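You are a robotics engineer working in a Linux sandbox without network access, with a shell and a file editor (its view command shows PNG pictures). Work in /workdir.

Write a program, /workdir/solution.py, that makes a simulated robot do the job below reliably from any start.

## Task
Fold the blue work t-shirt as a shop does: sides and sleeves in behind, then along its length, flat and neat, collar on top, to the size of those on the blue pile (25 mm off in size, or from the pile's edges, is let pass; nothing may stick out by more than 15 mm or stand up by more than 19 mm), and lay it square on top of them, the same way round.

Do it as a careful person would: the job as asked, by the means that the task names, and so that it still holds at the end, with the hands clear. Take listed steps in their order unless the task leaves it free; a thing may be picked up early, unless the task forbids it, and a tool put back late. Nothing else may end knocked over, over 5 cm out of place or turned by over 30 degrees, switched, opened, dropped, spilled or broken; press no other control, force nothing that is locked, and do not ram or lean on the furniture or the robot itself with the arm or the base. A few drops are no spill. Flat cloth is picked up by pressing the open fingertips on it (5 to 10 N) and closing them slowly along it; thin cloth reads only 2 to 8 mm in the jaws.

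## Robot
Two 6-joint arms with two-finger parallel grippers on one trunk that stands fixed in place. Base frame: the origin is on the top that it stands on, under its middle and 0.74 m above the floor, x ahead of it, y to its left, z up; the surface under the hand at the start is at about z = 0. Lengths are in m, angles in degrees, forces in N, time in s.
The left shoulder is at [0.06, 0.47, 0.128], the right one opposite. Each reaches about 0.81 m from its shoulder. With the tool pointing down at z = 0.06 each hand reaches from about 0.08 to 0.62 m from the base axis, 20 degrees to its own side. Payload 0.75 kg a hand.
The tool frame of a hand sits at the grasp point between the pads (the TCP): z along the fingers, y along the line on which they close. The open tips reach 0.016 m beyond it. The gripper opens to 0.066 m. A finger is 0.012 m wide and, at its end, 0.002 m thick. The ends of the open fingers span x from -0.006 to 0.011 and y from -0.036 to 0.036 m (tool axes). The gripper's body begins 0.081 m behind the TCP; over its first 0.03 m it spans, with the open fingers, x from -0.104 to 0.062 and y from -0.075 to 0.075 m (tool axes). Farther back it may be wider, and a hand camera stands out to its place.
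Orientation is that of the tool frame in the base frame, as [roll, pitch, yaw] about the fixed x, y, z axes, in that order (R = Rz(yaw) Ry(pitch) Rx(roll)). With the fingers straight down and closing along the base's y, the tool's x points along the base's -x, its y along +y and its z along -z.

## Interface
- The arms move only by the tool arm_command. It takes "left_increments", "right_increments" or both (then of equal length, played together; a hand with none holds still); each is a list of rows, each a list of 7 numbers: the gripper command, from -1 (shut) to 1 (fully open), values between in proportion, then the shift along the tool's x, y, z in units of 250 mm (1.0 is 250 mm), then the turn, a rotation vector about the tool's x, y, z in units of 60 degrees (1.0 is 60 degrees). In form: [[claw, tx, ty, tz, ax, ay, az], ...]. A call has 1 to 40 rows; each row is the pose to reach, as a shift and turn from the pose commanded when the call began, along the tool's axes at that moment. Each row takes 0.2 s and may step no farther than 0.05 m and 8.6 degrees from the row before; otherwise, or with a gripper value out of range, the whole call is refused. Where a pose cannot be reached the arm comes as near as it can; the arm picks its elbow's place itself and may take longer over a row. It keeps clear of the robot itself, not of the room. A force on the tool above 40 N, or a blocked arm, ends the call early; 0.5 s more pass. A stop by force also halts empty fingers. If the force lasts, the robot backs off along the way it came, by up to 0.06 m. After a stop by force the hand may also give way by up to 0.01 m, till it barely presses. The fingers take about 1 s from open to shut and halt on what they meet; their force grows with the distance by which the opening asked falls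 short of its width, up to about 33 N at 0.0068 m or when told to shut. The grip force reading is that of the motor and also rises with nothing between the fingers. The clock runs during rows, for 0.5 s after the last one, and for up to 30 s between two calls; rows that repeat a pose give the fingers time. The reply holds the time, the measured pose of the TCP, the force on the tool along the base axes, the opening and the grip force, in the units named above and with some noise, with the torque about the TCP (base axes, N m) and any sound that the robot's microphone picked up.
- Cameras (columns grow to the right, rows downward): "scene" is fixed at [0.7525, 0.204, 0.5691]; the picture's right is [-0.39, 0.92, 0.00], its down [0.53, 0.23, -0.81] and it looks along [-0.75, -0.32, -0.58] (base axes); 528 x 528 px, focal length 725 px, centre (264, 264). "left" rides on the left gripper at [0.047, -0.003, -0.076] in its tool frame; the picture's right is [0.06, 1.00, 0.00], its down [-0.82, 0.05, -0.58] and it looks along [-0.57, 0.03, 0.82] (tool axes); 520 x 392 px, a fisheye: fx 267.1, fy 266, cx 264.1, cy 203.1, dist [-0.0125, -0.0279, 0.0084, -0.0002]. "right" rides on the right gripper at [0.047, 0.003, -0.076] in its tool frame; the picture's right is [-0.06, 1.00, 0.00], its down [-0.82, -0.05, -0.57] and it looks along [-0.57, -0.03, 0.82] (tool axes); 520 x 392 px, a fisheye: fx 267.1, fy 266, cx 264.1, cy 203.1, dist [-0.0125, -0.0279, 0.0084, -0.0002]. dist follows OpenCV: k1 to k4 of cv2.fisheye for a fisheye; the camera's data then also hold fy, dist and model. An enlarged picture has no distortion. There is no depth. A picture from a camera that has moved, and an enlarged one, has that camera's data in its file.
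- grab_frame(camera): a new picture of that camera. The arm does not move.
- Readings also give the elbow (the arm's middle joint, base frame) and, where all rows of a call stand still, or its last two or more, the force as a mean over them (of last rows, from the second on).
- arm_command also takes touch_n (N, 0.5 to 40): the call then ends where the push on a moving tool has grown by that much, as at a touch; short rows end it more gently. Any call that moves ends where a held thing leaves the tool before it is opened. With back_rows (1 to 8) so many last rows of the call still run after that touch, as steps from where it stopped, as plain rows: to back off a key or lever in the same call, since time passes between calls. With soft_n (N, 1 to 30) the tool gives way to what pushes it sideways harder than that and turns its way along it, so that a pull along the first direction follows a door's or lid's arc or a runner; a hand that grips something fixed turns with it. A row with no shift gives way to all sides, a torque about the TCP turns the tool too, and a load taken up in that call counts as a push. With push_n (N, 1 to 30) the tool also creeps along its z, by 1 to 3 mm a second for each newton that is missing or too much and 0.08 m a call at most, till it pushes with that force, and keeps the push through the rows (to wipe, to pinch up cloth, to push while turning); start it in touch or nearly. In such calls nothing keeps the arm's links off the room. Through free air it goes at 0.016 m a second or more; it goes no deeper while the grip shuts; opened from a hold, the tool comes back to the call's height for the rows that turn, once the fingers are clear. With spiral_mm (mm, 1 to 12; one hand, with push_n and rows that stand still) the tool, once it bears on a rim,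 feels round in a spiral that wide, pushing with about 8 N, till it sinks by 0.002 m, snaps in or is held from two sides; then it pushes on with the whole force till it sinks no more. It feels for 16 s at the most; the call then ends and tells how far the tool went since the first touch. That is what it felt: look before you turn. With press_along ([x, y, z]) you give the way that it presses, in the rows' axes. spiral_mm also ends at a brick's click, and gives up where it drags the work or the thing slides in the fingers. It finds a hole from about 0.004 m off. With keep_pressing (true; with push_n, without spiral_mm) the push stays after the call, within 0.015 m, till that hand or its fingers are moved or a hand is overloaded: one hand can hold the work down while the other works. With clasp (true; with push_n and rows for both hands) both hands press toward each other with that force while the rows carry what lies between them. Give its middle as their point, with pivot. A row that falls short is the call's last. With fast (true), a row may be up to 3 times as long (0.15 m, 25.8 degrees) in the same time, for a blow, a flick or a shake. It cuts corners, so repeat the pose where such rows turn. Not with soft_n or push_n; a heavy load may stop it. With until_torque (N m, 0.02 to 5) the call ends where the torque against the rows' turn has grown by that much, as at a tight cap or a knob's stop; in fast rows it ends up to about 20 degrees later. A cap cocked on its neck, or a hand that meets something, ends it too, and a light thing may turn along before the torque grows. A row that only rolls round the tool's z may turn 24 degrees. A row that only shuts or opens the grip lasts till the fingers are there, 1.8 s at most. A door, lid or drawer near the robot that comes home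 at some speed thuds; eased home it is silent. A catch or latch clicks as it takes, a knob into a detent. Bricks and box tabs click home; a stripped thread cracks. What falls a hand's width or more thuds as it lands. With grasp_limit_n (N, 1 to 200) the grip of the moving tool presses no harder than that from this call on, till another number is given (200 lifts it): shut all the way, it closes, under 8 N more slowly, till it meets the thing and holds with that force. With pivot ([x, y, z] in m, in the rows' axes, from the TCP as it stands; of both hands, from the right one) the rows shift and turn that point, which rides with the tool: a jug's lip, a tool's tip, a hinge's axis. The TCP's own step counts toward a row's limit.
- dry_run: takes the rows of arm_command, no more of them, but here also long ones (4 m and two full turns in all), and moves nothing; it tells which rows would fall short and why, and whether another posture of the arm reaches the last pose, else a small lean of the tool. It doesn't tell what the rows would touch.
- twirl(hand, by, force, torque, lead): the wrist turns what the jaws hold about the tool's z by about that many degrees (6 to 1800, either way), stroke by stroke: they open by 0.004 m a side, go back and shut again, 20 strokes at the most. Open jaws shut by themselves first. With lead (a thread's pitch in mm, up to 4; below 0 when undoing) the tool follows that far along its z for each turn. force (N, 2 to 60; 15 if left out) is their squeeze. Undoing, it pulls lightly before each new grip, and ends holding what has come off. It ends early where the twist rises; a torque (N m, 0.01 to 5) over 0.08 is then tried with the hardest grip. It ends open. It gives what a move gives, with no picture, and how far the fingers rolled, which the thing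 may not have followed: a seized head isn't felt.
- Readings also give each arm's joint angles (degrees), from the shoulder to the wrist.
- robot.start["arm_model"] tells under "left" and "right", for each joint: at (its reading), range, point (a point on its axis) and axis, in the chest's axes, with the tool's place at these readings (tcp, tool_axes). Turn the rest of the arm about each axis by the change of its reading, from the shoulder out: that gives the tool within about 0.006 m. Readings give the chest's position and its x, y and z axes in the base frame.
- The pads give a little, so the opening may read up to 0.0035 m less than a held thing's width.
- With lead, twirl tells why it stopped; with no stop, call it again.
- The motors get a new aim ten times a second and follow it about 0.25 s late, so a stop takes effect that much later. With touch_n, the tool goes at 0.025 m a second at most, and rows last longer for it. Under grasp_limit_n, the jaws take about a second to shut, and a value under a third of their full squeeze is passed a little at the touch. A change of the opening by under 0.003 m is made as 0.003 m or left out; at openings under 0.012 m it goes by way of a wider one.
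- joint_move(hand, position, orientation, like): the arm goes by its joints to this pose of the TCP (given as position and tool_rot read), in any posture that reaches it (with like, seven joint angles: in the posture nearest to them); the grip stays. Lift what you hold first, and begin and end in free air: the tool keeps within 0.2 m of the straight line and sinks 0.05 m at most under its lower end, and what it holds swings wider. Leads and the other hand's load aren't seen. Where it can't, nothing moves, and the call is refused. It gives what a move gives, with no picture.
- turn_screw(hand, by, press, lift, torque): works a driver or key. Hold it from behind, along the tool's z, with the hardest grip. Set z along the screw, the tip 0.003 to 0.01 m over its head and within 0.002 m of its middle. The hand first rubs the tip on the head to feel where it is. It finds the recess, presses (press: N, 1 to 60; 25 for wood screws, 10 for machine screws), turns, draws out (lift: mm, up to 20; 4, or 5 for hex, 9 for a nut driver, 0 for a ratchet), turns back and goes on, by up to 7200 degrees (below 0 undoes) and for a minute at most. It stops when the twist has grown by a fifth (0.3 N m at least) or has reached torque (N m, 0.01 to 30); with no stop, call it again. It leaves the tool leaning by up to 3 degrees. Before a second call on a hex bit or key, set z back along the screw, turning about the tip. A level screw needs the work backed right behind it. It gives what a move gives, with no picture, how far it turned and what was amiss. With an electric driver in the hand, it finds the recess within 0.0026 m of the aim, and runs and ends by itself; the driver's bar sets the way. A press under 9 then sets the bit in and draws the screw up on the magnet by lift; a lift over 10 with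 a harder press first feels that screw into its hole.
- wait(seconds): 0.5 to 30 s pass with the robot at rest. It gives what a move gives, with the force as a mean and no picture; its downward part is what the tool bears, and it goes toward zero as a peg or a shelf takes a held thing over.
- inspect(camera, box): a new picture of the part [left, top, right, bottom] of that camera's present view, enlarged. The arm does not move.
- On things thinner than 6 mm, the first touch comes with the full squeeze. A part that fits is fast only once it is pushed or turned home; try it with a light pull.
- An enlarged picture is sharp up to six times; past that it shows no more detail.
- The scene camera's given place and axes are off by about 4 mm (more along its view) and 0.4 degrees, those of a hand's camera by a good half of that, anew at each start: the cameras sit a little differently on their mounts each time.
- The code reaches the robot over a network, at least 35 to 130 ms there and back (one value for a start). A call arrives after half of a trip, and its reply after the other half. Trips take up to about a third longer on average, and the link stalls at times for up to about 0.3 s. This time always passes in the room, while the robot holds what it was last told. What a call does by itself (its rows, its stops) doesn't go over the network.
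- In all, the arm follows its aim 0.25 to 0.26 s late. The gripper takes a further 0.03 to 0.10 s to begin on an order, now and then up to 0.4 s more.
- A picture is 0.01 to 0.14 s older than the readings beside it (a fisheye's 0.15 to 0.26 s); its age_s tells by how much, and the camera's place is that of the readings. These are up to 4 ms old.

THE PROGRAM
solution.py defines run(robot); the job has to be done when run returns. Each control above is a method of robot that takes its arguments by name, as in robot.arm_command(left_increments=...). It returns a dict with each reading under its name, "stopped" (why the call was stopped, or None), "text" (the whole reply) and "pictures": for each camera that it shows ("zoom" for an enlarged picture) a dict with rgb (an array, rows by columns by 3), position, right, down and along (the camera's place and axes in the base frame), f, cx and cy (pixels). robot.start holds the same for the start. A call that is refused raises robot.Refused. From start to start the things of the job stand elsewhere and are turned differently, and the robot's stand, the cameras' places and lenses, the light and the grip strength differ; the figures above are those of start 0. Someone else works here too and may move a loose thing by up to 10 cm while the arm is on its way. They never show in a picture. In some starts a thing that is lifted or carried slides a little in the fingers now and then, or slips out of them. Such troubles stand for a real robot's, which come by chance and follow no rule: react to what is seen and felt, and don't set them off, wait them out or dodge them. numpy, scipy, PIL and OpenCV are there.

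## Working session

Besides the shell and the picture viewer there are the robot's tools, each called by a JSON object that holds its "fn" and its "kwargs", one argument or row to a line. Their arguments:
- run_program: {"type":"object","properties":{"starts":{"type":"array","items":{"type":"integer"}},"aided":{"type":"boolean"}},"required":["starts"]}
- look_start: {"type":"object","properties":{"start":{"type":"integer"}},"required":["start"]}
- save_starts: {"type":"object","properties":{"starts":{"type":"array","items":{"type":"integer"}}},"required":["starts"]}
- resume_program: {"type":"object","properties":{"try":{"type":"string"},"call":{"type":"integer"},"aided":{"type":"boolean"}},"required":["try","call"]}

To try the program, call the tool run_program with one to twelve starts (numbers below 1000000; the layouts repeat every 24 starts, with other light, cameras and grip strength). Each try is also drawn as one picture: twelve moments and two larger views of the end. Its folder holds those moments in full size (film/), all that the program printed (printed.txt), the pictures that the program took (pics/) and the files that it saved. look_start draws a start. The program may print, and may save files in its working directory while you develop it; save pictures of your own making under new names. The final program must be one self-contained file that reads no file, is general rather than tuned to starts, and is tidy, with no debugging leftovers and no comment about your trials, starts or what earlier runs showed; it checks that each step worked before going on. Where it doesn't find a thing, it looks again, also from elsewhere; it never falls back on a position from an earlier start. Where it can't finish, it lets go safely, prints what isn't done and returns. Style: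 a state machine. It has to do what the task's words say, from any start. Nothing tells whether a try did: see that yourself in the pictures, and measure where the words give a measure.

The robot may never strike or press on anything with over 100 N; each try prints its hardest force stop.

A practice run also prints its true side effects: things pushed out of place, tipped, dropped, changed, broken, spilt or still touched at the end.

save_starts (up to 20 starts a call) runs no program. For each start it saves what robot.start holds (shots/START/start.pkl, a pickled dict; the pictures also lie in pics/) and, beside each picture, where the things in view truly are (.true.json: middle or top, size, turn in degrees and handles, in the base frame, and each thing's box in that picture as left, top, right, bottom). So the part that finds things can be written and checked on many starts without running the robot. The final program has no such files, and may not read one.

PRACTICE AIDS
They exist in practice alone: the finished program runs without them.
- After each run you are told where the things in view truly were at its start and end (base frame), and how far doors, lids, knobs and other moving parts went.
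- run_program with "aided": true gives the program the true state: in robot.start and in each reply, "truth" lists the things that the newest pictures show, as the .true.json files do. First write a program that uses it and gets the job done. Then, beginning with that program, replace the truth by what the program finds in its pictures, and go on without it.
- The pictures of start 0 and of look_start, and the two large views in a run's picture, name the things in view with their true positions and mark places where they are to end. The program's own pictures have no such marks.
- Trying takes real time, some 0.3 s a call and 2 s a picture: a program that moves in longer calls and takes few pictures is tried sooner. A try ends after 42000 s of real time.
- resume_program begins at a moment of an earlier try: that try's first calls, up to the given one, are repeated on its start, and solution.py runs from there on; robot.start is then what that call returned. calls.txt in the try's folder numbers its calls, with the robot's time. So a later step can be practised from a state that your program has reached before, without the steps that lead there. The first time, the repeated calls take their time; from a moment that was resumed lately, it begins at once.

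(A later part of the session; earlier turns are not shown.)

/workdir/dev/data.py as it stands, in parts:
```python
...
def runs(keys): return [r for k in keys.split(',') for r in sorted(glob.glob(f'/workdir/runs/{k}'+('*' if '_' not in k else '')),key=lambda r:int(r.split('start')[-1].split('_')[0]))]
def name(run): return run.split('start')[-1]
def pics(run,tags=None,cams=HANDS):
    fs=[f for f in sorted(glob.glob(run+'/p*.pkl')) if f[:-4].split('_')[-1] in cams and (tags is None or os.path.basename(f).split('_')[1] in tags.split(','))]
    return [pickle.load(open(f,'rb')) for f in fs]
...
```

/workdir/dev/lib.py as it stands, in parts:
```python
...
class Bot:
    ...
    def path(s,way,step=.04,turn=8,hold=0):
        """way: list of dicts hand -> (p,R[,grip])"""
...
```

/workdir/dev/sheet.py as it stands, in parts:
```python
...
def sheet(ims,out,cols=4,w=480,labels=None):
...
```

```bash
cd /workdir && cat dev/rec.py dev/ed.py dev/fake2.py dev/sheet.py dev/mo.py dev/height.py dev/x171.py; ls runs/025_start171 | head -150
```

```text
"""dev-only recorder around the robot: logs calls, saves pictures with truth"""
import pickle,time,numpy as np,os
np.set_printoptions(precision=3,suppress=True,linewidth=200)
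def log(*a):
    with open('log.txt','a') as f: print(*a,file=f)
def START(): return int(os.getcwd().split('start')[-1].split('_')[0])
class Rec:
    def __init__(s,robot):
        s._r=robot; s.start=robot.start; s.Refused=robot.Refused; s.n=0; s.k=0; s.t0=time.time(); s.last=robot.start; s.truth={}; s.tag=''; s.hist=[]; s.hands=None
        s._note(robot.start)
    def _note(s,r):
        for t in r.get('truth') or []:
            s.truth['shirt' if 'neck' in t else ('top' if t['centre'][2]>.02 else 'low') if 'folded' in t['name'] else t['name']]=t
    def __getattr__(s,name):
        def call(**k):
            r=getattr(s._r,name)(**k); s.n+=1; s._note(r)
            if 'left_position' in r: s.last=r
            rd={k_:v for k_,v in s.last.items() if k_ not in('pictures','truth','arm_model')}
            if name=='arm_command':
                s.hist.append((s.n,s.tag,rd)); pickle.dump(s.hist,open('hist.pkl','wb'))
                log(f"[{s.n} t={r['time_s']} real={time.time()-s.t0:.0f}] {s.tag}",*[f"{h[0].upper()}{np.array(r[h+'_position'])} F{np.round(r[h+'_wrist_force']).astype(int)} w{r[h+'_gripper_width']:.4f}" for h in('left','right') if h+'_increments' in k],r['stopped'] or '')
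                extra=[l for l in r['text'].split('\n') if not l.startswith(('time_s','left','right','chest')) and l.strip()]
                if extra: log('     text:',' | '.join(extra)[:300])
            if name in('grab_frame','inspect'):
                p=dict(next(iter(r['pictures'].values()))); p.update(cam=k['camera'],read=rd,truth=r.get('truth'),n=s.n)
                if s.hands is not None: p['cal']={h:(a.offsets,a.mount) for h,a in s.hands.arm.items()}
                s.k+=1; pickle.dump(p,open(f"p{s.k:03d}_{s.tag}_{k['camera']}.pkl",'wb'))
            return r
        return call
    def scene(s,tag=None):
        if tag: s.tag=tag
        s.grab_frame(camera='scene'); t=s.truth.get('shirt')
        if t: log('   truth',s.tag,'own',t['own_corners'],'N',t['neck'],'open',t['lies_open'],'top',t['top_z'],'corners',t['corners'])
def sub(path,a,b):
    s=open(path).read(); assert s.count(a)==1,(path,a,s.count(a)); open(path,'w').write(s.replace(a,b))
def between(path,a,b,new):
    s=open(path).read(); assert s.count(a)==1,(path,a,s.count(a)); i=s.index(a); j=s.index(b,i) if b else len(s); open(path,'w').write(s[:i]+new+s[j:])
C='/workdir/dev/core.py'; F='/workdir/dev/find.py'; M='/workdir/dev/motion.py'; J='/workdir/dev/job.py'
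"""kinematic dry run with synthetic charts: python dev/fake2.py layouts"""
import sys,os,pickle,importlib.util,cv2,collections; sys.path.insert(0,'/workdir/dev')
import numpy as np
from fake import Fake
from kin import *
W=pickle.load(open('/workdir/dev/worlds.pk','rb'))
def go(n):
    d=f'/tmp/fake_start{n}'; os.system(f'rm -rf {d}; mkdir {d}'); os.chdir(d)
    sp=importlib.util.spec_from_file_location('sol','/workdir/solution.py'); m=importlib.util.module_from_spec(sp); sp.loader.exec_module(m)
    w={'pile':m.Box(**W[n][0]),'shirt':W[n][1],'tag':''}; end=W[n][2]; Real=m.Chart; rng=np.random.default_rng(n+int(os.environ.get('SEED',0)))
    class Chart(Real):
        def __init__(s,views,z,grid=Real.GRID):
            s.grid=G=grid; M=np.zeros(G.xy.shape[:2],np.uint8); B=w['pile']; L,H=B.length/2,B.width/2
            pile=np.array([B.point(*p) for p in((L,H),(L,-H),(-L+.03,-H),(-L,-.075),(-L+.015,0),(-L,.075),(-L+.03,H))])
            for P in(pile,w['shirt']):
                if P is not None: cv2.fillPoly(M,[np.rint((np.array(P)-G.origin)/G.cell)[:,::-1].astype(np.int32)],1)
            s.share=M*1.; s.seen=M<9; s.dark=G.xy[...,1]<end
    m.Chart=Chart; m.Calibration.solve=lambda s:999; m.Hands.look=lambda s,h:w.__setitem__('looks',w.get('looks',0)+1)
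    note=m.note; times=[]
    def hook(job,tag,*a):
        if tag=='hover': return
        w['tag']=tag; y=w['pile'].centre[1]; times.append(f"{tag}:{f.r['time_s']:.0f}")
        if tag=='slide_heap': w['shirt']=w['shirt']+(lambda s:s)(m.unit(job.arm['left'].shoulder[:2]-job.corner)*(job.arm['left'].radius(job.corner)-.68))*np.clip((w['shirt'][:,1:]-job.shoulder[1])/.2,.25,1)
        if tag=='rested': w['shirt']=None
        if tag=='up': w['shirt']=np.array([(.57,0),(.55,-.56),(.36,-.65),(.29,-.625),(.18,-.62),(.17,0)])+[0,y+.28]
        if tag=='plan': w['pile']=w['pile'].moved(a[0]+rng.normal(0,.008,2),a[1]+rng.normal(0,3))
        if tag=='hang2': w['shirt']=np.array([(.48,.26),(.48,-.38),(.41,-.415),(.34,-.40),(.27,-.415),(.20,-.38),(.20,.26)])+[0,y]
        if tag=='hang3': w['shirt']=None
        note(job,tag,*a)
    m.note=hook
    f=Fake(218); out=[]; import builtins,fake
    fake.print=lambda *a:out.append(w['tag']+' '+' '.join(map(str,a)))
    cmd=f.arm_command; arm=m.Arm('left',f.start)
    def command(**k):
        r=dict(cmd(**k),text=''); q=arm.joints(r); e=arm.shoulder+(m.rot_z(-q[0])@m.rot_y(q[1]+arm.CRANK))[:,2]*arm.UPPER
        if e[1]>end+1.44-.1: out.append(f"{w['tag']} elbow {e.round(2)} wall {end+1.44:.2f}")
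        return r
    f.arm_command=command
    m.run(f); print('==',n,'time',f.r['time_s'],'calls',f.n,'looks',w['looks'],'pushes',open('log.txt').read().count('## plan'))
    if os.environ.get('T'): print(*times)
    for o in out[:int(os.environ.get('N',6))]: print('   ',o)
for n in sys.argv[1:]: go(int(n))
import sys,glob,pickle,cv2,numpy as np,os
def sheet(ims,out,cols=4,w=480,labels=None):
    cells=[]
    for i,im in enumerate(ims):
        s=w/im.shape[1]; c=cv2.resize(im,None,fx=s,fy=s,interpolation=cv2.INTER_AREA if s<1 else cv2.INTER_CUBIC)
        c=cv2.resize(c,(w,c.shape[0])).copy()
        if labels: cv2.putText(c,labels[i],(4,16),0,.5,(255,255,0),1,cv2.LINE_AA)
        cells.append(c)
    rows=[]
    for i in range(0,len(cells),cols):
        r=cells[i:i+cols]; h=max(c.shape[0] for c in r)
        row=np.zeros((h,w*min(cols,len(cells)),3),np.uint8)
        for j,c in enumerate(r): row[:c.shape[0],j*w:(j+1)*w]=c
        rows.append(row)
    cv2.imwrite(out,np.vstack(rows)[...,::-1])
def lastrun(): return sorted(glob.glob('/workdir/runs/*'),key=os.path.getmtime)[-1]
if __name__=='__main__':
    a=sys.argv[1:]
    run=lastrun() if not a or a[0]=='-' else glob.glob(f'/workdir/runs/{a[0]}*')[0]
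    cols=int(a[1]) if len(a)>1 else 4; w=int(a[2]) if len(a)>2 else 400
    fs=sorted(glob.glob(run+'/p*.pkl'))
    if len(a)>3: fs=[f for f in fs if any(k in os.path.basename(f) for k in a[3].split(','))]
    sheet([pickle.load(open(f,'rb'))['rgb'] for f in fs],'/workdir/viz/s.png',cols,w,[os.path.basename(f)[:-4] for f in fs]); print(run,len(fs))
import sys,glob,pickle,os; sys.path.insert(0,'/workdir/dev')
from cam import *; from sheet import *
a=sys.argv[1:]
runs=[r for k in a[0].split(',') for r in sorted(glob.glob(f'/workdir/runs/{k}'+('*' if '_' not in k else '')))]
fs=[f for run in runs for f in sorted(glob.glob(run+'/p*.pkl')) if any(k in os.path.basename(f) for k in a[1].split(','))]
cols=int(a[2]); w=int(a[3]); r=[float(x) for x in a[4:]]; r=r or [-.15,.75,-.8,.8]; z=r[4] if len(r)>4 else 0
res=(r[3]-r[2])/w
ims=[]
for f in fs:
    p=pickle.load(open(f,'rb')); ims.append(grid(ortho(p,r[:2],r[2:4],res,z),r[:2],r[2:4],res,p.get('truth')))
sheet(ims,'/workdir/viz/s.png',cols,w,[f.split('/')[-2].split('start')[1]+' '+os.path.basename(f)[:-4] for f in fs])
import sys; sys.path.insert(0,'/workdir/dev')
from data import *
def heights(V,xr,yr,zs,res=.001,win=17):
    G=Grid(xr,yr,res); S=[]
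    for z in zs:
        s=0;w=0;q=0;w2=0
        for v in V:
            a,m=v.from_above(G,z); g=np.log(a.astype(np.float32).sum(-1)+30); g=cv2.GaussianBlur(g,(0,0),1)-cv2.GaussianBlur(g,(0,0),5)
            g=g/np.sqrt(cv2.GaussianBlur(g*g,(0,0),7)+1e-5); p=v.pose()[0]; d=np.sqrt(((G.xy-p[:2])**2).sum(-1)+(p[2]-z)**2)
            k=(shrink(m,8)*((p[2]-z)/d)**4).astype(np.float32); s=s+k*g; w=w+k; q=q+(k*g)**2; w2=w2+k*k
        S.append(cv2.GaussianBlur(s*s-q,(0,0),win/3)/(cv2.GaussianBlur(w*w-w2,(0,0),win/3)+1e-4))
    S=np.array(S); return G,np.array(zs)[S.argmax(0)],S.max(0)
def picture(V,xr,yr,z0,T=None):
    G,Z,C=heights(V,xr,yr,np.arange(z0-.004,z0+.05,.002)); M=shrink(grow(cloth_share(V,G,z0+.012)>.5,15),19)
    im=cv2.applyColorMap(np.clip((Z-z0)/.045*255,0,255).astype(np.uint8),cv2.COLORMAP_TURBO)[...,::-1].copy(); im[~M]//=4
    print('height pct',np.percentile(Z[M&(C>.15)]-z0,[5,25,50,75,95,99]),'conf',np.median(C[M]))
    return np.hstack([cam.grid(fuse(V,G,z0+.018),xr,yr,.001,T),cam.grid(im,xr,yr,.001)])
if __name__=='__main__':
    r=runs(sys.argv[1])[0]; rows=[]
    for tag in sys.argv[2].split(','):
        V,T=views(r,tag); rows.append(picture(V,(.13,.58),(-.28,.13),0))
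    cv2.imwrite('/workdir/viz/s.png',np.hstack(rows)[...,::-1])
import sys; sys.path.insert(0,'/workdir/dev')
from motion import *
from rec import *
def setup(robot,n=42):
    robot.start.setdefault('arm_model',pickle.load(open('/workdir/shots/218/start.pkl','rb'))['arm_model'])
    robot=Rec(robot); H=Hands(robot); robot.hands=H
    if 'fake' not in os.getcwd(): H.aim=[h for h in pickle.load(open('/workdir/runs/015_start171/hist.pkl','rb')) if h["n"]<=n][-1]['cmd']
    for h,(o,m) in pickle.load(open('/workdir/runs/016_start171/cal.pk','rb')).items(): H.arm[h].offsets,H.arm[h].mount=o,m
    def P(h,p,yaw=None,toward=None,**k): p=np.array(p,float); return p,H.arm[h].leaning(p,yaw,toward,**k)
    return robot,H,P
def save(robot,H,name): pickle.dump((H.aim,H.claw),open(f'{name}_{robot.n}.pk','wb'))
def hang3(robot,H,P,V,inset=.045,opening=.066,force=11,length=.365,spread=.004):
    G=Grid((.1,.62),(-.7,.1),.002); M=cloth_share(V,G,.004)>.5; M=shrink(grow(M,12),12); M=grow(shrink(M,2),2)
    top=G.xy[0,:,1][M.any(0)].min(); yf=top+length; xs=G.xy[:,0,0][M[:,int((yf+.7)/.002)]]; log('top',top,'edges',xs.min(),xs.max())
    if 'fake' in os.getcwd(): pass
    A=np.array([xs.min()+inset,yf]); B=np.array([xs.max()-inset,yf])
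    T={LEFT:(A,tool(0,26,0)),RIGHT:(B,tool(180))}
    robot.tag='fold'
    H.move({h:(at(xy+[0,.05 if h==LEFT else -.1],.13),R) for h,(xy,R) in T.items()})
    H.pinch(T,floor=.004,opening=opening,force=force); [H.look(h) for h in HANDS]; robot.scene()
    D=norm(H.tip(LEFT)[:2]-H.tip(RIGHT)[:2])+spread; log('D',D,H.tip(LEFT),H.tip(RIGHT))
    def Y(c,th,z):
        l=at(np.array(c)+direction(th)*D/2,z); r=at(np.array(c)-direction(th)*D/2,z)
        return {LEFT:P(LEFT,l,th-180,least=26),RIGHT:P(RIGHT,r,th)}
    m=(A+B)/2; yc=-.08
    H.move(Y(m,180,.10),Y(m+[-.02,.02],175,.25),step=.04); robot.scene('lift2')
    H.move(Y([.28,-.05],160,.38),Y([.21,yc],90,.38),rest=2); robot.scene('hang3')
    H.move(Y([.16,yc],90,.355),Y([.17,yc],90,.335),Y([.33,yc],90,.18),step=.03); robot.scene('half')
    H.move(Y([.50,yc],90,.02),step=.03); robot.scene('down3')
    H.grip({h:.03 for h in HANDS})
    H.move(Y([.515,yc],90,.12),{LEFT:P(LEFT,(.3,.1,.25),-90),RIGHT:P(RIGHT,(.3,-.25,.25),90)},rest=1); robot.scene('end'); [H.look(h) for h in HANDS]
    for x in (.27,.5): H.move({LEFT:P(LEFT,(.3,.35,.25),-90),RIGHT:P(RIGHT,(x,-.12,.25),0)},rest=1); H.look(RIGHT)
calls.txt
film
film.png
hist.pkl
log.txt
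p001_survey_left.pkl
p002_survey_right.pkl
p003_survey_left.pkl
p004_survey_right.pkl
p005_survey_left.pkl
p006_survey_right.pkl
p007_survey_left.pkl
p008_survey_right.pkl
p009_survey_left.pkl
p010_survey_right.pkl
p011_survey_left.pkl
p012_survey_right.pkl
p013_survey_left.pkl
p014_survey_right.pkl
p015_survey_left.pkl
p016_survey_right.pkl
p017_survey_left.pkl
p018_survey_right.pkl
p019_survey_left.pkl
p020_survey_right.pkl
p021_slideheap_right.pkl
p022_slideheap_left.pkl
p023_slideheap_right.pkl
p024_pickup_scene.pkl
p025_hover_left.pkl
p026_hover_right.pkl
p027_rested_scene.pkl
p028_fetchpile_left.pkl
p029_push_scene.pkl
p030_hover_left.pkl
p031_plan_left.pkl
p032_plan_left.pkl
p033_push_scene.pkl
p034_hover_left.pkl
p035_plan_left.pkl
p036_plan_left.pkl
p037_spread_scene.pkl
p038_hover_left.pkl
p039_up_scene.pkl
p040_up_right.pkl
p041_up_left.pkl
p042_up_right.pkl
p043_up_left.pkl
p044_up_right.pkl
p045_up_left.pkl
p046_foldsides_scene.pkl
p047_hover_left.pkl
p048_hover_right.pkl
p049_hang2_scene.pkl
p050_turn_scene.pkl
p051_turn_right.pkl
p052_turn_left.pkl
p053_turn_right.pkl
p054_turn_left.pkl
p055_turn_right.pkl
p056_foldandlay_scene.pkl
p057_hover_left.pkl
p058_hover_right.pkl
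p059_hang3_scene.pkl
p060_laid_scene.pkl
p061_patted_scene.pkl
p062_patted_right.pkl
p063_patted_left.pkl
p064_patted_left.pkl
p065_patted_right.pkl
p066_returnpile_right.pkl
p067_returnpile_left.pkl
p068_returnpile_left.pkl
p069_push_scene.pkl
p070_hover_right.pkl
p071_plan_left.pkl
p072_plan_left.pkl
p073_push_scene.pkl
p074_hover_right.pkl
p075_plan_left.pkl
p076_plan_left.pkl
p077_push_scene.pkl
p078_hover_left.pkl
p079_plan_left.pkl
p080_plan_left.pkl
p081_push_scene.pkl
p082_hover_right.pkl
p083_plan_left.pkl
p084_plan_left.pkl
p085_push_scene.pkl
p086_hover_right.pkl
p087_plan_left.pkl
p088_push_scene.pkl
p089_hover_left.pkl
p090_plan_left.pkl
p091_plan_left.pkl
p092_end_scene.pkl
pics
printed.txt
s000_survey.pk
s030_pile.pk
s030_slide_heap.pk
s040_pick_up.pk
s049_fetch_pile.pk
s049_rested.pk
s052_push.pk
s056_plan.pk
s061_push.pk
s065_plan.pk
s070_spread.pk
s076_up.pk
s089_fold_sides.pk
s089_side.pk
s096_hang2.pk
s098_turn.pk
s110_fold_and_lay.pk
s110_strip.pk
s118_hang3.pk
s122_laid.pk
s122_pat_down.pk
s126_patted.pk
s132_return_pile.pk
s138_push.pk
s143_plan.pk
s148_push.pk
s153_plan.pk
s158_push.pk
s162_plan.pk
s167_push.pk
s172_plan.pk
s177_push.pk
s182_plan.pk
s185_push.pk
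s189_plan.pk
s194_end.pk
solution.py
```

```bash
cd /workdir && cut -c1-260 runs/025_start171/log.txt | sed -n '/## fold_and_lay/,$p' | head -90; cat runs/025_start171/calls.txt | tail -90 | cut -c1-100
```

```text
## fold_and_lay
   truth foldandlay own [[0.356, 0.23, 0.002], [0.234, 0.239, 0.002], [0.374, -0.251, 0.001], [0.33, -0.315, 0.011]] N [0.336, -0.408, 0.002] open 0.5 top 0.062 corners [[0.481, -0.395, 0.012], [0.474, 0.235, 0.006], [0.196, 0.223, 0.004], [0.194, -0.375, 0.01
   slabs ([0.371, -0.029, 0.029], 88.0) ([0.356, -0.016, 0.009], 87.0)
## strip {'centre': [0.341, -0.248], 'heading': 89.707, 'length': 0.349, 'width': 0.264} {'centre': [0.375, -0.027], 'heading': -1.714, 'length': 0.349, 'width': 0.276} [ 0.341 -0.069]
[111 t=169.5 real=1825] strip L[ 0.244 -0.064  0.196] F[-2 11 -3] w0.0660 R[ 0.436 -0.074  0.191] F[-13 -10  -5] w0.0660 
[112 t=170.8 real=1826] strip L[ 0.264 -0.064  0.079] F[  3 -12   1] w0.0660 R[ 0.416 -0.069  0.086] F[1 2 2] w0.0660 
[115 t=172.1 real=1839] strip L[ 0.265 -0.067  0.066] F[ 0 -8  9] w0.0655 R[ 0.417 -0.068  0.059] F[ 5  5 12] w0.0660 
[116 t=175.1 real=1908] strip L[ 0.264 -0.069  0.066] F[  2 -11   7] w0.0035 R[ 0.417 -0.066  0.059] F[0 1 8] w0.0040 
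[117 t=180.3 real=1994] strip L[0.232 0.061 0.425] F[ -6   9 -12] w0.0032 R[ 0.226 -0.094  0.421] F[ 5 12  9] w0.0035 
## hang3
   truth hang3 own [[0.242, -0.081, 0.096], [0.302, 0.101, 0.081], [0.239, 0.093, 0.112], [0.23, -0.062, 0.094]] N [0.214, 0.006, 0.074] open 0.1 top 0.43 corners [[0.309, -0.139, 0.124], [0.308, 0.098, 0.1], [0.176, 0.127, 0.135], [0.174, -0.174, 0.108]]
[119 t=185.2 real=2075] hang3 L[0.527 0.051 0.064] F[-15  10   2] w0.0035 R[ 0.522 -0.107  0.066] F[-13  -7   5] w0.0037 
[120 t=186.2 real=2094] hang3 L[0.529 0.054 0.06 ] F[-14  10   0] w0.0205 R[ 0.525 -0.109  0.062] F[-10  -7   2] w0.0198 
[121 t=187.6 real=2120] hang3 L[0.545 0.053 0.129] F[ 1 -1 -4] w0.0205 R[ 0.544 -0.111  0.132] F[ 2  1 -4] w0.0198 
## laid
   truth laid own [[0.237, -0.09, 0.045], [0.304, 0.101, 0.041], [0.253, 0.093, 0.043], [0.221, -0.072, 0.044]] N [0.218, -0.001, 0.043] open 0.31 top 0.086 corners [[0.53, 0.094, 0.063], [0.243, 0.154, 0.038], [0.231, -0.198, 0.033], [0.529, -0.147, 0.046]]
   slabs ([0.371, -0.029, 0.029], 88.0) ([0.356, -0.016, 0.009], 87.0)
## pat_down
[123 t=189.2 real=2123] patdown L[0.533 0.092 0.103] F[10 -5  0] w0.0245 R[ 0.527 -0.067  0.114] F[-8 -6  0] w0.0238 
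[124 t=195.2 real=2206] patdown L[0.272 0.097 0.108] F[ 0  0 -4] w0.0245 R[ 0.268 -0.143  0.104] F[ 0  1 -5] w0.0238 
[125 t=196.8 real=2220] patdown L[0.373 0.161 0.262] F[-6  5 -4] w0.0245 R[ 0.374 -0.209  0.266] F[-6 -5 -4] w0.0238 
## patted
   truth patted own [[0.237, -0.09, 0.045], [0.304, 0.101, 0.041], [0.253, 0.093, 0.043], [0.221, -0.071, 0.043]] N [0.218, -0.001, 0.044] open 0.31 top 0.082 corners [[0.527, -0.15, 0.042], [0.534, 0.091, 0.05], [0.242, 0.156, 0.03], [0.23, -0.198, 0.029]]
   slabs ([0.371, -0.029, 0.029], 88.0) ([0.356, -0.016, 0.009], 87.0)
[127 t=198.5 real=2222] patted L[0.34  0.185 0.306] F[-8  8 -7] w0.0658 R[ 0.28  -0.121  0.306] F[-5 -8 -6] w0.0660 
[130 t=199.9 real=2225] patted L[0.28  0.125 0.306] F[-7  9 -7] w0.0658 R[ 0.283 -0.177  0.303] F[5 8 5] w0.0660 
## return_pile
[133 t=201.3 real=2227] returnpile L[0.281 0.181 0.303] F[ 6 -9  6] w0.0658 R[ 0.281 -0.121  0.305] F[-6 -9 -8] w0.0660 
[136 t=204.5 real=2231] returnpile L[0.281 0.125 0.306] F[-5 10 -8] w0.0658 R[ 0.324 -0.423  0.317] F[6 2 4] w0.0660 
## push [ 0.389 -0.027] -0.029 0.365 0.272 10.0
   truth push own [[0.237, -0.09, 0.045], [0.304, 0.101, 0.041], [0.253, 0.093, 0.043], [0.221, -0.071, 0.043]] N [0.218, -0.001, 0.044] open 0.31 top 0.082 corners [[0.527, -0.15, 0.042], [0.534, 0.091, 0.05], [0.242, 0.156, 0.03], [0.23, -0.198, 0.029]]
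   slabs ([0.371, -0.029, 0.029], 88.0) ([0.356, -0.016, 0.009], 87.0)
[139 t=207.7 real=2234] push L[0.32  0.425 0.318] F[ 6 -1  4] w0.0658 
[140 t=211.0 real=2236] push R[ 0.418 -0.196  0.052] F[1 0 3] w0.0660 
[142 t=216.1 real=2301] push R[0.425 0.124 0.014] F[-11 -13   2] w0.0658 
[143 t=217.7 real=2315] push R[0.421 0.109 0.142] F[ 5  6 -4] w0.0660 
## plan [0.365 0.272] 10.799
[144 t=219.2 real=2316] plan L[0.457 0.424 0.306] F[-10   2  -7] w0.0658 
[146 t=222.8 real=2319] plan L[0.458 0.305 0.306] F[-11   6  -8] w0.0658 R[ 0.324 -0.421  0.315] F[ 1  0 -5] w0.0660 
## push [0.327 0.218] 36.414 0.364 0.294 10.0
   truth push own [[0.227, 0.113, 0.044], [0.18, 0.311, 0.041], [0.142, 0.276, 0.042], [0.203, 0.119, 0.043]] N [0.162, 0.178, 0.044] open 0.31 top 0.081 corners [[0.504, 0.217, 0.042], [0.38, 0.424, 0.05], [0.1, 0.322, 0.024], [0.278, 0.016, 0.032]]
   slabs ([0.309, 0.234, 0.029], 121.0) ([0.297, 0.242, 0.009], 119.0)
[149 t=224.9 real=2321] push L[0.322 0.422 0.318] F[ 7 -2  4] w0.0658 
[150 t=229.1 real=2324] push R[0.348 0.024 0.049] F[1 0 4] w0.0660 
[152 t=231.6 real=2345] push R[0.314 0.101 0.019] F[ 0 -6  3] w0.0660 
[153 t=233.3 real=2365] push R[0.323 0.086 0.146] F[ 5  6 -4] w0.0660 
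## plan [0.313 0.284] 32.737
[154 t=237.3 real=2378] plan L[0.337 0.368 0.307] F[-6  4 -4] w0.0658 R[ 0.322 -0.422  0.316] F[-2  0 -4] w0.0660 
[156 t=238.6 real=2379] plan L[0.398 0.304 0.307] F[-8  4 -7] w0.0658 
## push [0.312 0.27 ] 31.291 0.364 0.294 10.0
   truth push own [[0.219, 0.146, 0.044], [0.177, 0.346, 0.041], [0.138, 0.311, 0.042], [0.195, 0.153, 0.043]] N [0.156, 0.213, 0.044] open 0.31 top 0.081 corners [[0.499, 0.244, 0.042], [0.38, 0.454, 0.05], [0.098, 0.359, 0.024], [0.273, 0.052, 0.027]]
   slabs ([0.304, 0.265, 0.029], 119.0) ([0.293, 0.268, 0.009], 118.0)
[159 t=241.5 real=2385] push L[0.303 0.466 0.057] F[1 0 3] w0.0658 
[161 t=243.8 real=2420] push L[0.362 0.431 0.022] F[-6  2  0] w0.0658 
[162 t=245.4 real=2436] push L[0.355 0.447 0.172] F[ 1  0 -4] w0.0658 
## plan [0.336 0.253] 23.056
[163 t=247.0 real=2437] plan L[0.337 0.366 0.308] F[-6  3 -6] w0.0658 
[165 t=248.3 real=2439] plan L[0.397 0.304 0.306] F[-8  4 -7] w0.0658 
## push [0.326 0.246] 17.818 0.364 0.294 10.0
   truth push own [[0.211, 0.144, 0.045], [0.213, 0.348, 0.041], [0.167, 0.322, 0.042], [0.189, 0.156, 0.043]] N [0.163, 0.223, 0.044] open 0.31 top 0.08 corners [[0.505, 0.181, 0.043], [0.431, 0.411, 0.05], [0.138, 0.386, 0.016], [0.243, 0.041, 0.027]]
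   slabs ([0.319, 0.241, 0.029], 107.0) ([0.305, 0.245, 0.009], 107.0)
[168 t=250.4 real=2441] push L[0.32  0.422 0.318] F[ 6 -1  4] w0.0658 
[169 t=254.2 real=2447] push R[0.263 0.048 0.05 ] F[0 1 2] w0.0660 
[171 t=256.6 real=2479] push R[0.248 0.125 0.023] F[ -3 -10   2] w0.0658 
[172 t=258.4 real=2501] push R[0.251 0.109 0.163] F[-1 -4 -3] w0.0660 
## plan [0.333 0.298] 12.83
[173 t=259.7 real=2516] plan L[0.395 0.423 0.306] F[-8  0 -6] w0.0658 
[175 t=261.0 real=2533] plan L[0.456 0.422 0.306] F[-10   0  -7] w0.0658 
## push [0.333 0.285] 11.764 0.364 0.294 10.0
   truth push own [[0.206, 0.206, 0.045], [0.231, 0.408, 0.041], [0.182, 0.387, 0.042], [0.187, 0.22, 0.043]] N [0.168, 0.289, 0.044] open 0.3 top 0.08 corners [[0.503, 0.21, 0.043], [0.455, 0.446, 0.05], [0.163, 0.436, 0.009], [0.227, 0.1, 0.027]]
   slabs ([0.325, 0.29, 0.029], 101.0) ([0.309, 0.284, 0.009], 101.0)
[178 t=262.4 real=2554] push L[0.321 0.424 0.318] F[5 0 4] w0.0658 
[179 t=263.6 real=2567] push R[0.258 0.096 0.051] F[0 1 4] w0.0660 
[181 t=265.7 real=2595] push R[0.261 0.142 0.025] F[ 1 -5  5] w0.0660 
[182 t=267.3 real=2614] push R[0.257 0.124 0.154] F[ 0  0 -4] w0.0660 
## plan [0.338 0.309] 9.886
[183 t=268.7 real=2630] plan L[0.456 0.423 0.308] F[-10   1  -6] w0.0658 
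## push [0.336 0.311] 12.432 0.367 0.294 10.0
   truth push own [[0.208, 0.222, 0.045], [0.236, 0.424, 0.041], [0.188, 0.404, 0.042], [0.189, 0.237, 0.043]] N [0.171, 0.306, 0.044] open 0.3 top 0.08 corners [[0.506, 0.221, 0.043], [0.461, 0.458, 0.05], [0.167, 0.46, 0.011], [0.203, 0.141, 0.039]]
   slabs ([0.328, 0.304, 0.029], 100.0) ([0.312, 0.297, 0.009], 100.0)
[186 t=272.0 real=2671] push L[0.285 0.476 0.057] F[ 1 -1  4] w0.0658 
[188 t=274.0 real=2699] push L[0.313 0.434 0.023] F[-8  4  3] w0.0658 
[189 t=275.8 real=2717] push L[0.311 0.452 0.174] F[ 1  0 -4] w0.0658 
## plan [0.355 0.285] 9.501
[190 t=279.2 real=2719] plan L[0.398 0.306 0.306] F[-7  4 -6] w0.0658 R[ 0.321 -0.423  0.316] F[-3 -1 -5] w0.0660 
[192 t=280.5 real=2720] plan L[0.402 0.362 0.305] F[ 9 -3  5] w0.0658 
## end
   truth end own [[0.225, 0.191, 0.045], [0.258, 0.392, 0.041], [0.206, 0.375, 0.043], [0.206, 0.207, 0.042]] N [0.191, 0.279, 0.042] open 0.31 top 0.08 corners [[0.483, 0.42, 0.051], [0.193, 0.452, 0.005], [0.217, 0.111, 0.038], [0.522, 0.182, 0.043]]
   slabs ([0.347, 0.27, 0.029], 98.0) ([0.326, 0.266, 0.009], 97.0)
[195 t=282.6 real=2722] end L[0.322 0.424 0.318] F[ 6 -1  4] w0.0658 R[ 0.321 -0.423  0.316] F[-2  0 -5] w0.0660 
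106 162.2 s grab_frame
107 162.3 s grab_frame
108 163.7 s arm_command
109 163.8 s grab_frame
110 164.3 s grab_frame
111 169.5 s arm_command
112 170.8 s arm_command
113 170.9 s grab_frame
114 171.0 s grab_frame
115 172.1 s arm_command
116 175.1 s arm_command
117 180.3 s arm_command
118 180.4 s grab_frame
119 185.2 s arm_command
120 186.2 s arm_command
121 187.6 s arm_command
122 187.6 s grab_frame
123 189.2 s arm_command
124 195.2 s arm_command
125 196.8 s arm_command
126 196.8 s grab_frame
127 198.5 s arm_command
128 198.6 s grab_frame
129 198.6 s grab_frame
130 199.9 s arm_command
131 199.9 s grab_frame
132 200.0 s grab_frame
133 201.3 s arm_command
134 201.4 s grab_frame
135 201.5 s grab_frame
136 204.5 s arm_command
137 204.6 s grab_frame
138 204.9 s grab_frame
139 207.7 s arm_command
140 211.0 s arm_command
141 211.1 s grab_frame
142 216.1 s arm_command
143 217.7 s arm_command
144 219.2 s arm_command
145 219.2 s grab_frame
146 222.8 s arm_command
147 222.9 s grab_frame
148 223.1 s grab_frame
149 224.9 s arm_command
150 229.1 s arm_command
151 229.2 s grab_frame
152 231.6 s arm_command
153 233.3 s arm_command
154 237.3 s arm_command
155 237.4 s grab_frame
156 238.6 s arm_command
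157 238.7 s grab_frame
158 238.9 s grab_frame
159 241.5 s arm_command
160 241.6 s grab_frame
161 243.8 s arm_command
162 245.4 s arm_command
163 247.0 s arm_command
164 247.1 s grab_frame
165 248.3 s arm_command
166 248.4 s grab_frame
167 248.6 s grab_frame
168 250.4 s arm_command
169 254.2 s arm_command
170 254.2 s grab_frame
171 256.6 s arm_command
172 258.4 s arm_command
173 259.7 s arm_command
174 259.7 s grab_frame
175 261.0 s arm_command
176 261.0 s grab_frame
177 261.2 s grab_frame
178 262.4 s arm_command
179 263.6 s arm_command
180 263.7 s grab_frame
181 265.7 s arm_command
182 267.3 s arm_command
183 268.7 s arm_command
184 268.8 s grab_frame
185 269.0 s grab_frame
186 272.0 s arm_command
187 272.0 s grab_frame
188 274.0 s arm_command
189 275.8 s arm_command
190 279.2 s arm_command
191 279.3 s grab_frame
192 280.5 s arm_command
193 280.6 s grab_frame
194 280.8 s grab_frame
195 282.6 s arm_command
```

```bash
cd /workdir && for r in runs/025*; do echo $r; grep -E "\] strip|^## strip|truth hang3|truth laid|truth foldandlay" $r/log.txt | cut -c1-330; done; cat > dev/sc.py <<'E'
"""python dev/sc.py runs tags cols w [cam]: raw pictures sheet"""
import sys; sys.path.insert(0,'/workdir/dev')
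from data import *
a=sys.argv[1:]; ims=[];L=[]
for run in runs(a[0]):
    for tag in a[1].split(','):
        for p in pics(run,tag,tuple(a[4].split(',')) if len(a)>4 else ('scene',)):
            ims.append(p['rgb']); L.append(f"{name(run)} {tag} {p['n']}")
sheet(ims,'/workdir/viz/s.png',int(a[2]),int(a[3]),L)
E
python dev/sc.py 025_start171,025_start179,025_start218 foldandlay,hang3,laid 3 528
```

```text
runs/025_start171
   truth foldandlay own [[0.356, 0.23, 0.002], [0.234, 0.239, 0.002], [0.374, -0.251, 0.001], [0.33, -0.315, 0.011]] N [0.336, -0.408, 0.002] open 0.5 top 0.062 corners [[0.481, -0.395, 0.012], [0.474, 0.235, 0.006], [0.196, 0.223, 0.004], [0.194, -0.375, 0.013]]
## strip {'centre': [0.341, -0.248], 'heading': 89.707, 'length': 0.349, 'width': 0.264} {'centre': [0.375, -0.027], 'heading': -1.714, 'length': 0.349, 'width': 0.276} [ 0.341 -0.069]
[111 t=169.5 real=1825] strip L[ 0.244 -0.064  0.196] F[-2 11 -3] w0.0660 R[ 0.436 -0.074  0.191] F[-13 -10  -5] w0.0660 
[112 t=170.8 real=1826] strip L[ 0.264 -0.064  0.079] F[  3 -12   1] w0.0660 R[ 0.416 -0.069  0.086] F[1 2 2] w0.0660 
[115 t=172.1 real=1839] strip L[ 0.265 -0.067  0.066] F[ 0 -8  9] w0.0655 R[ 0.417 -0.068  0.059] F[ 5  5 12] w0.0660 
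[116 t=175.1 real=1908] strip L[ 0.264 -0.069  0.066] F[  2 -11   7] w0.0035 R[ 0.417 -0.066  0.059] F[0 1 8] w0.0040 
[117 t=180.3 real=1994] strip L[0.232 0.061 0.425] F[ -6   9 -12] w0.0032 R[ 0.226 -0.094  0.421] F[ 5 12  9] w0.0035 
   truth hang3 own [[0.242, -0.081, 0.096], [0.302, 0.101, 0.081], [0.239, 0.093, 0.112], [0.23, -0.062, 0.094]] N [0.214, 0.006, 0.074] open 0.1 top 0.43 corners [[0.309, -0.139, 0.124], [0.308, 0.098, 0.1], [0.176, 0.127, 0.135], [0.174, -0.174, 0.108]]
   truth laid own [[0.237, -0.09, 0.045], [0.304, 0.101, 0.041], [0.253, 0.093, 0.043], [0.221, -0.072, 0.044]] N [0.218, -0.001, 0.043] open 0.31 top 0.086 corners [[0.53, 0.094, 0.063], [0.243, 0.154, 0.038], [0.231, -0.198, 0.033], [0.529, -0.147, 0.046]]
runs/025_start179
   truth foldandlay own [[0.386, 0.233, 0.002], [0.242, 0.231, 0.002], [0.352, -0.268, 0.001], [0.305, -0.305, 0.007]] N [0.347, -0.409, 0.002] open 0.51 top 0.061 corners [[0.487, -0.392, 0.023], [0.488, 0.233, 0.013], [0.195, 0.221, 0.025], [0.216, -0.379, 0.005]]
## strip {'centre': [0.346, -0.255], 'heading': 91.066, 'length': 0.343, 'width': 0.265} {'centre': [0.378, -0.022], 'heading': -1.031, 'length': 0.343, 'width': 0.274} [ 0.342 -0.079]
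[102 t=147.2 real=1621] strip L[ 0.242 -0.08   0.201] F[-3 19 -6] w0.0660 R[ 0.444 -0.072  0.199] F[-13 -10  -6] w0.0655 
[103 t=148.7 real=1622] strip L[ 0.262 -0.085  0.095] F[ 1 -4  4] w0.0660 R[ 0.422 -0.066  0.082] F[3 3 1] w0.0655 
[106 t=150.0 real=1635] strip L[ 0.263 -0.085  0.066] F[-2 -8 15] w0.0658 R[ 0.424 -0.064  0.062] F[ 8  6 11] w0.0648 
[107 t=155.6 real=1774] strip L[ 0.266 -0.085  0.066] F[-2 12  8] w0.0067 R[ 0.421 -0.061  0.062] F[10 10  9] w0.0067 
[108 t=160.8 real=1876] strip L[0.235 0.059 0.43 ] F[ -6  10 -13] w0.0062 R[ 0.222 -0.081  0.429] F[-2 -5 -9] w0.0050 
   truth hang3 own [[0.256, -0.107, 0.101], [0.245, 0.06, 0.094], [0.242, 0.021, 0.179], [0.224, -0.035, 0.134]] N [0.182, 0.024, 0.088] open 0.08 top 0.435 corners [[0.281, -0.167, 0.131], [0.29, 0.093, 0.118], [0.192, 0.128, 0.134], [0.19, -0.147, 0.098]]
   truth laid own [[0.25, -0.121, 0.052], [0.261, 0.064, 0.062], [0.323, 0.023, 0.044], [0.291, -0.018, 0.045]] N [0.22, 0.0, 0.041] open 0.29 top 0.088 corners [[0.554, -0.145, 0.051], [0.541, 0.111, 0.049], [0.251, 0.133, 0.048], [0.238, -0.186, 0.05]]
runs/025_start218
   truth foldandlay own [[0.41, 0.234, 0.002], [0.267, 0.218, 0.002], [0.342, -0.28, 0.001], [0.294, -0.303, 0.007]] N [0.325, -0.422, 0.002] open 0.51 top 0.06 corners [[0.472, -0.398, 0.009], [0.477, 0.231, 0.014], [0.197, 0.222, 0.002], [0.209, -0.415, 0.017]]
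## strip {'centre': [0.341, -0.263], 'heading': 90.565, 'length': 0.35, 'width': 0.274} {'centre': [0.358, -0.019], 'heading': -0.454, 'length': 0.35, 'width': 0.274} [ 0.339 -0.083]
[109 t=164.4 real=1590] strip L[ 0.229 -0.084  0.202] F[-1 16 -6] w0.0656 R[ 0.434 -0.097  0.202] F[-15 -10  -6] w0.0659 
[110 t=165.9 real=1591] strip L[ 0.246 -0.088  0.092] F[ 0 -3  2] w0.0656 R[ 0.415 -0.089  0.095] F[2 2 3] w0.0659 
[113 t=167.2 real=1603] strip L[ 0.247 -0.092  0.068] F[-1 -2  8] w0.0654 R[ 0.414 -0.089  0.068] F[ 7  6 14] w0.0659 
[114 t=169.6 real=1669] strip L[ 0.25  -0.092  0.067] F[ 0 -9 12] w0.0042 R[ 0.414 -0.089  0.068] F[ 0  0 12] w0.0082 
[115 t=174.9 real=1768] strip L[0.214 0.066 0.427] F[ -5   9 -10] w0.0040 R[ 0.205 -0.106  0.42 ] F[2 2 0] w0.0066 
   truth hang3 own [[0.223, -0.135, 0.096], [0.213, 0.094, 0.105], [0.212, 0.003, 0.155], [0.209, -0.012, 0.156]] N [0.199, 0.014, 0.075] open 0.08 top 0.433 corners [[0.273, -0.132, 0.136], [0.28, 0.126, 0.126], [0.143, 0.135, 0.113], [0.181, -0.152, 0.112]]
   truth laid own [[0.215, -0.146, 0.054], [0.216, 0.104, 0.047], [0.265, -0.002, 0.058], [0.265, -0.021, 0.057]] N [0.192, 0.003, 0.044] open 0.3 top 0.079 corners [[0.527, 0.112, 0.053], [0.223, 0.158, 0.029], [0.211, -0.168, 0.041], [0.507, -0.153, 0.064]]
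runs/025_start5
   truth foldandlay own [[0.374, 0.217, 0.002], [0.236, 0.225, 0.002], [0.336, -0.271, 0.001], [0.308, -0.325, 0.002]] N [0.328, -0.413, 0.002] open 0.52 top 0.06 corners [[0.476, -0.394, 0.001], [0.476, 0.225, 0.017], [0.193, 0.221, 0.013], [0.182, -0.373, 0.016]]
## strip {'centre': [0.346, -0.246], 'heading': 90.09, 'length': 0.358, 'width': 0.284} {'centre': [0.377, -0.026], 'heading': -3.028, 'length': 0.358, 'width': 0.289} [ 0.346 -0.062]
[112 t=167.4 real=1848] strip L[ 0.231 -0.058  0.193] F[-3 16 -6] w0.0658 R[ 0.448 -0.078  0.194] F[-13 -11  -6] w0.0658 
[113 t=169.0 real=1849] strip L[ 0.25  -0.058  0.089] F[ 0 -2  3] w0.0658 R[ 0.429 -0.073  0.087] F[-5 -4  0] w0.0658 
[116 t=170.1 real=1862] strip L[ 0.252 -0.061  0.06 ] F[-2 -3 16] w0.0658 R[ 0.43  -0.07   0.061] F[ 3  0 13] w0.0661 
[117 t=175.7 real=1979] strip L[ 0.255 -0.063  0.06 ] F[-1 -6 13] w0.0070 R[ 0.43  -0.068  0.061] F[-11 -10   5] w0.0076 
[118 t=181.2 real=2074] strip L[0.238 0.073 0.426] F[ -7   8 -12] w0.0062 R[ 0.227 -0.112  0.424] F[ 1 -1 -6] w0.0062 
   truth hang3 own [[0.221, -0.108, 0.118], [0.261, 0.079, 0.109], [0.245, 0.033, 0.162], [0.228, -0.02, 0.131]] N [0.209, 0.008, 0.071] open 0.08 top 0.437 corners [[0.294, 0.102, 0.175], [0.219, 0.152, 0.128], [0.161, -0.154, 0.089], [0.26, -0.164, 0.159]]
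   truth laid own [[0.25, -0.115, 0.044], [0.276, 0.095, 0.054], [0.298, 0.044, 0.057], [0.263, -0.029, 0.043]] N [0.211, 0.006, 0.041] open 0.31 top 0.083 corners [[0.556, 0.1, 0.056], [0.237, 0.132, 0.048], [0.2, -0.176, 0.044], [0.524, -0.17, 0.062]]
runs/025_start58
   truth foldandlay own [[0.359, 0.219, 0.002], [0.22, 0.228, 0.001], [0.333, -0.271, 0.001], [0.295, -0.316, 0.003]] N [0.331, -0.408, 0.002] open 0.52 top 0.061 corners [[0.47, -0.396, 0.014], [0.476, 0.227, 0.004], [0.186, 0.217, 0.011], [0.21, -0.392, 0.023]]
## strip {'centre': [0.344, -0.249], 'heading': 90.692, 'length': 0.351, 'width': 0.278} {'centre': [0.383, -0.024], 'heading': 1.737, 'length': 0.351, 'width': 0.281} [ 0.341 -0.068]
[106 t=150.8 real=1500] strip L[ 0.233 -0.065  0.194] F[-3 18 -5] w0.0660 R[ 0.44  -0.074  0.19 ] F[-14 -11  -6] w0.0660 
[107 t=152.3 real=1501] strip L[ 0.253 -0.064  0.085] F[ 1 -6  2] w0.0660 R[ 0.422 -0.07   0.086] F[2 2 3] w0.0660 
[110 t=153.4 real=1515] strip L[ 0.255 -0.068  0.059] F[ 1 -4 11] w0.0660 R[ 0.422 -0.07   0.06 ] F[ 7  5 18] w0.0658 
[111 t=159.0 real=1668] strip L[ 0.256 -0.069  0.059] F[ 0 -2  7] w0.0068 R[ 0.423 -0.068  0.059] F[ -8 -10  10] w0.0039 
[112 t=164.2 real=1763] strip L[0.236 0.061 0.426] F[ -6  10 -13] w0.0060 R[ 0.239 -0.109  0.42 ] F[4 8 6] w0.0036 
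   truth hang3 own [[0.27, -0.108, 0.103], [0.25, 0.089, 0.111], [0.242, 0.03, 0.156], [0.232, -0.088, 0.088]] N [0.218, 0.014, 0.071] open 0.09 top 0.437 corners [[0.296, -0.169, 0.135], [0.283, 0.111, 0.123], [0.156, 0.108, 0.102], [0.186, -0.174, 0.109]]
   truth laid own [[0.258, -0.115, 0.041], [0.275, 0.101, 0.051], [0.3, 0.034, 0.044], [0.24, -0.104, 0.049]] N [0.211, -0.017, 0.041] open 0.31 top 0.089 corners [[0.548, -0.138, 0.053], [0.535, 0.124, 0.048], [0.211, 0.112, 0.049], [0.258, -0.203, 0.017]]
```

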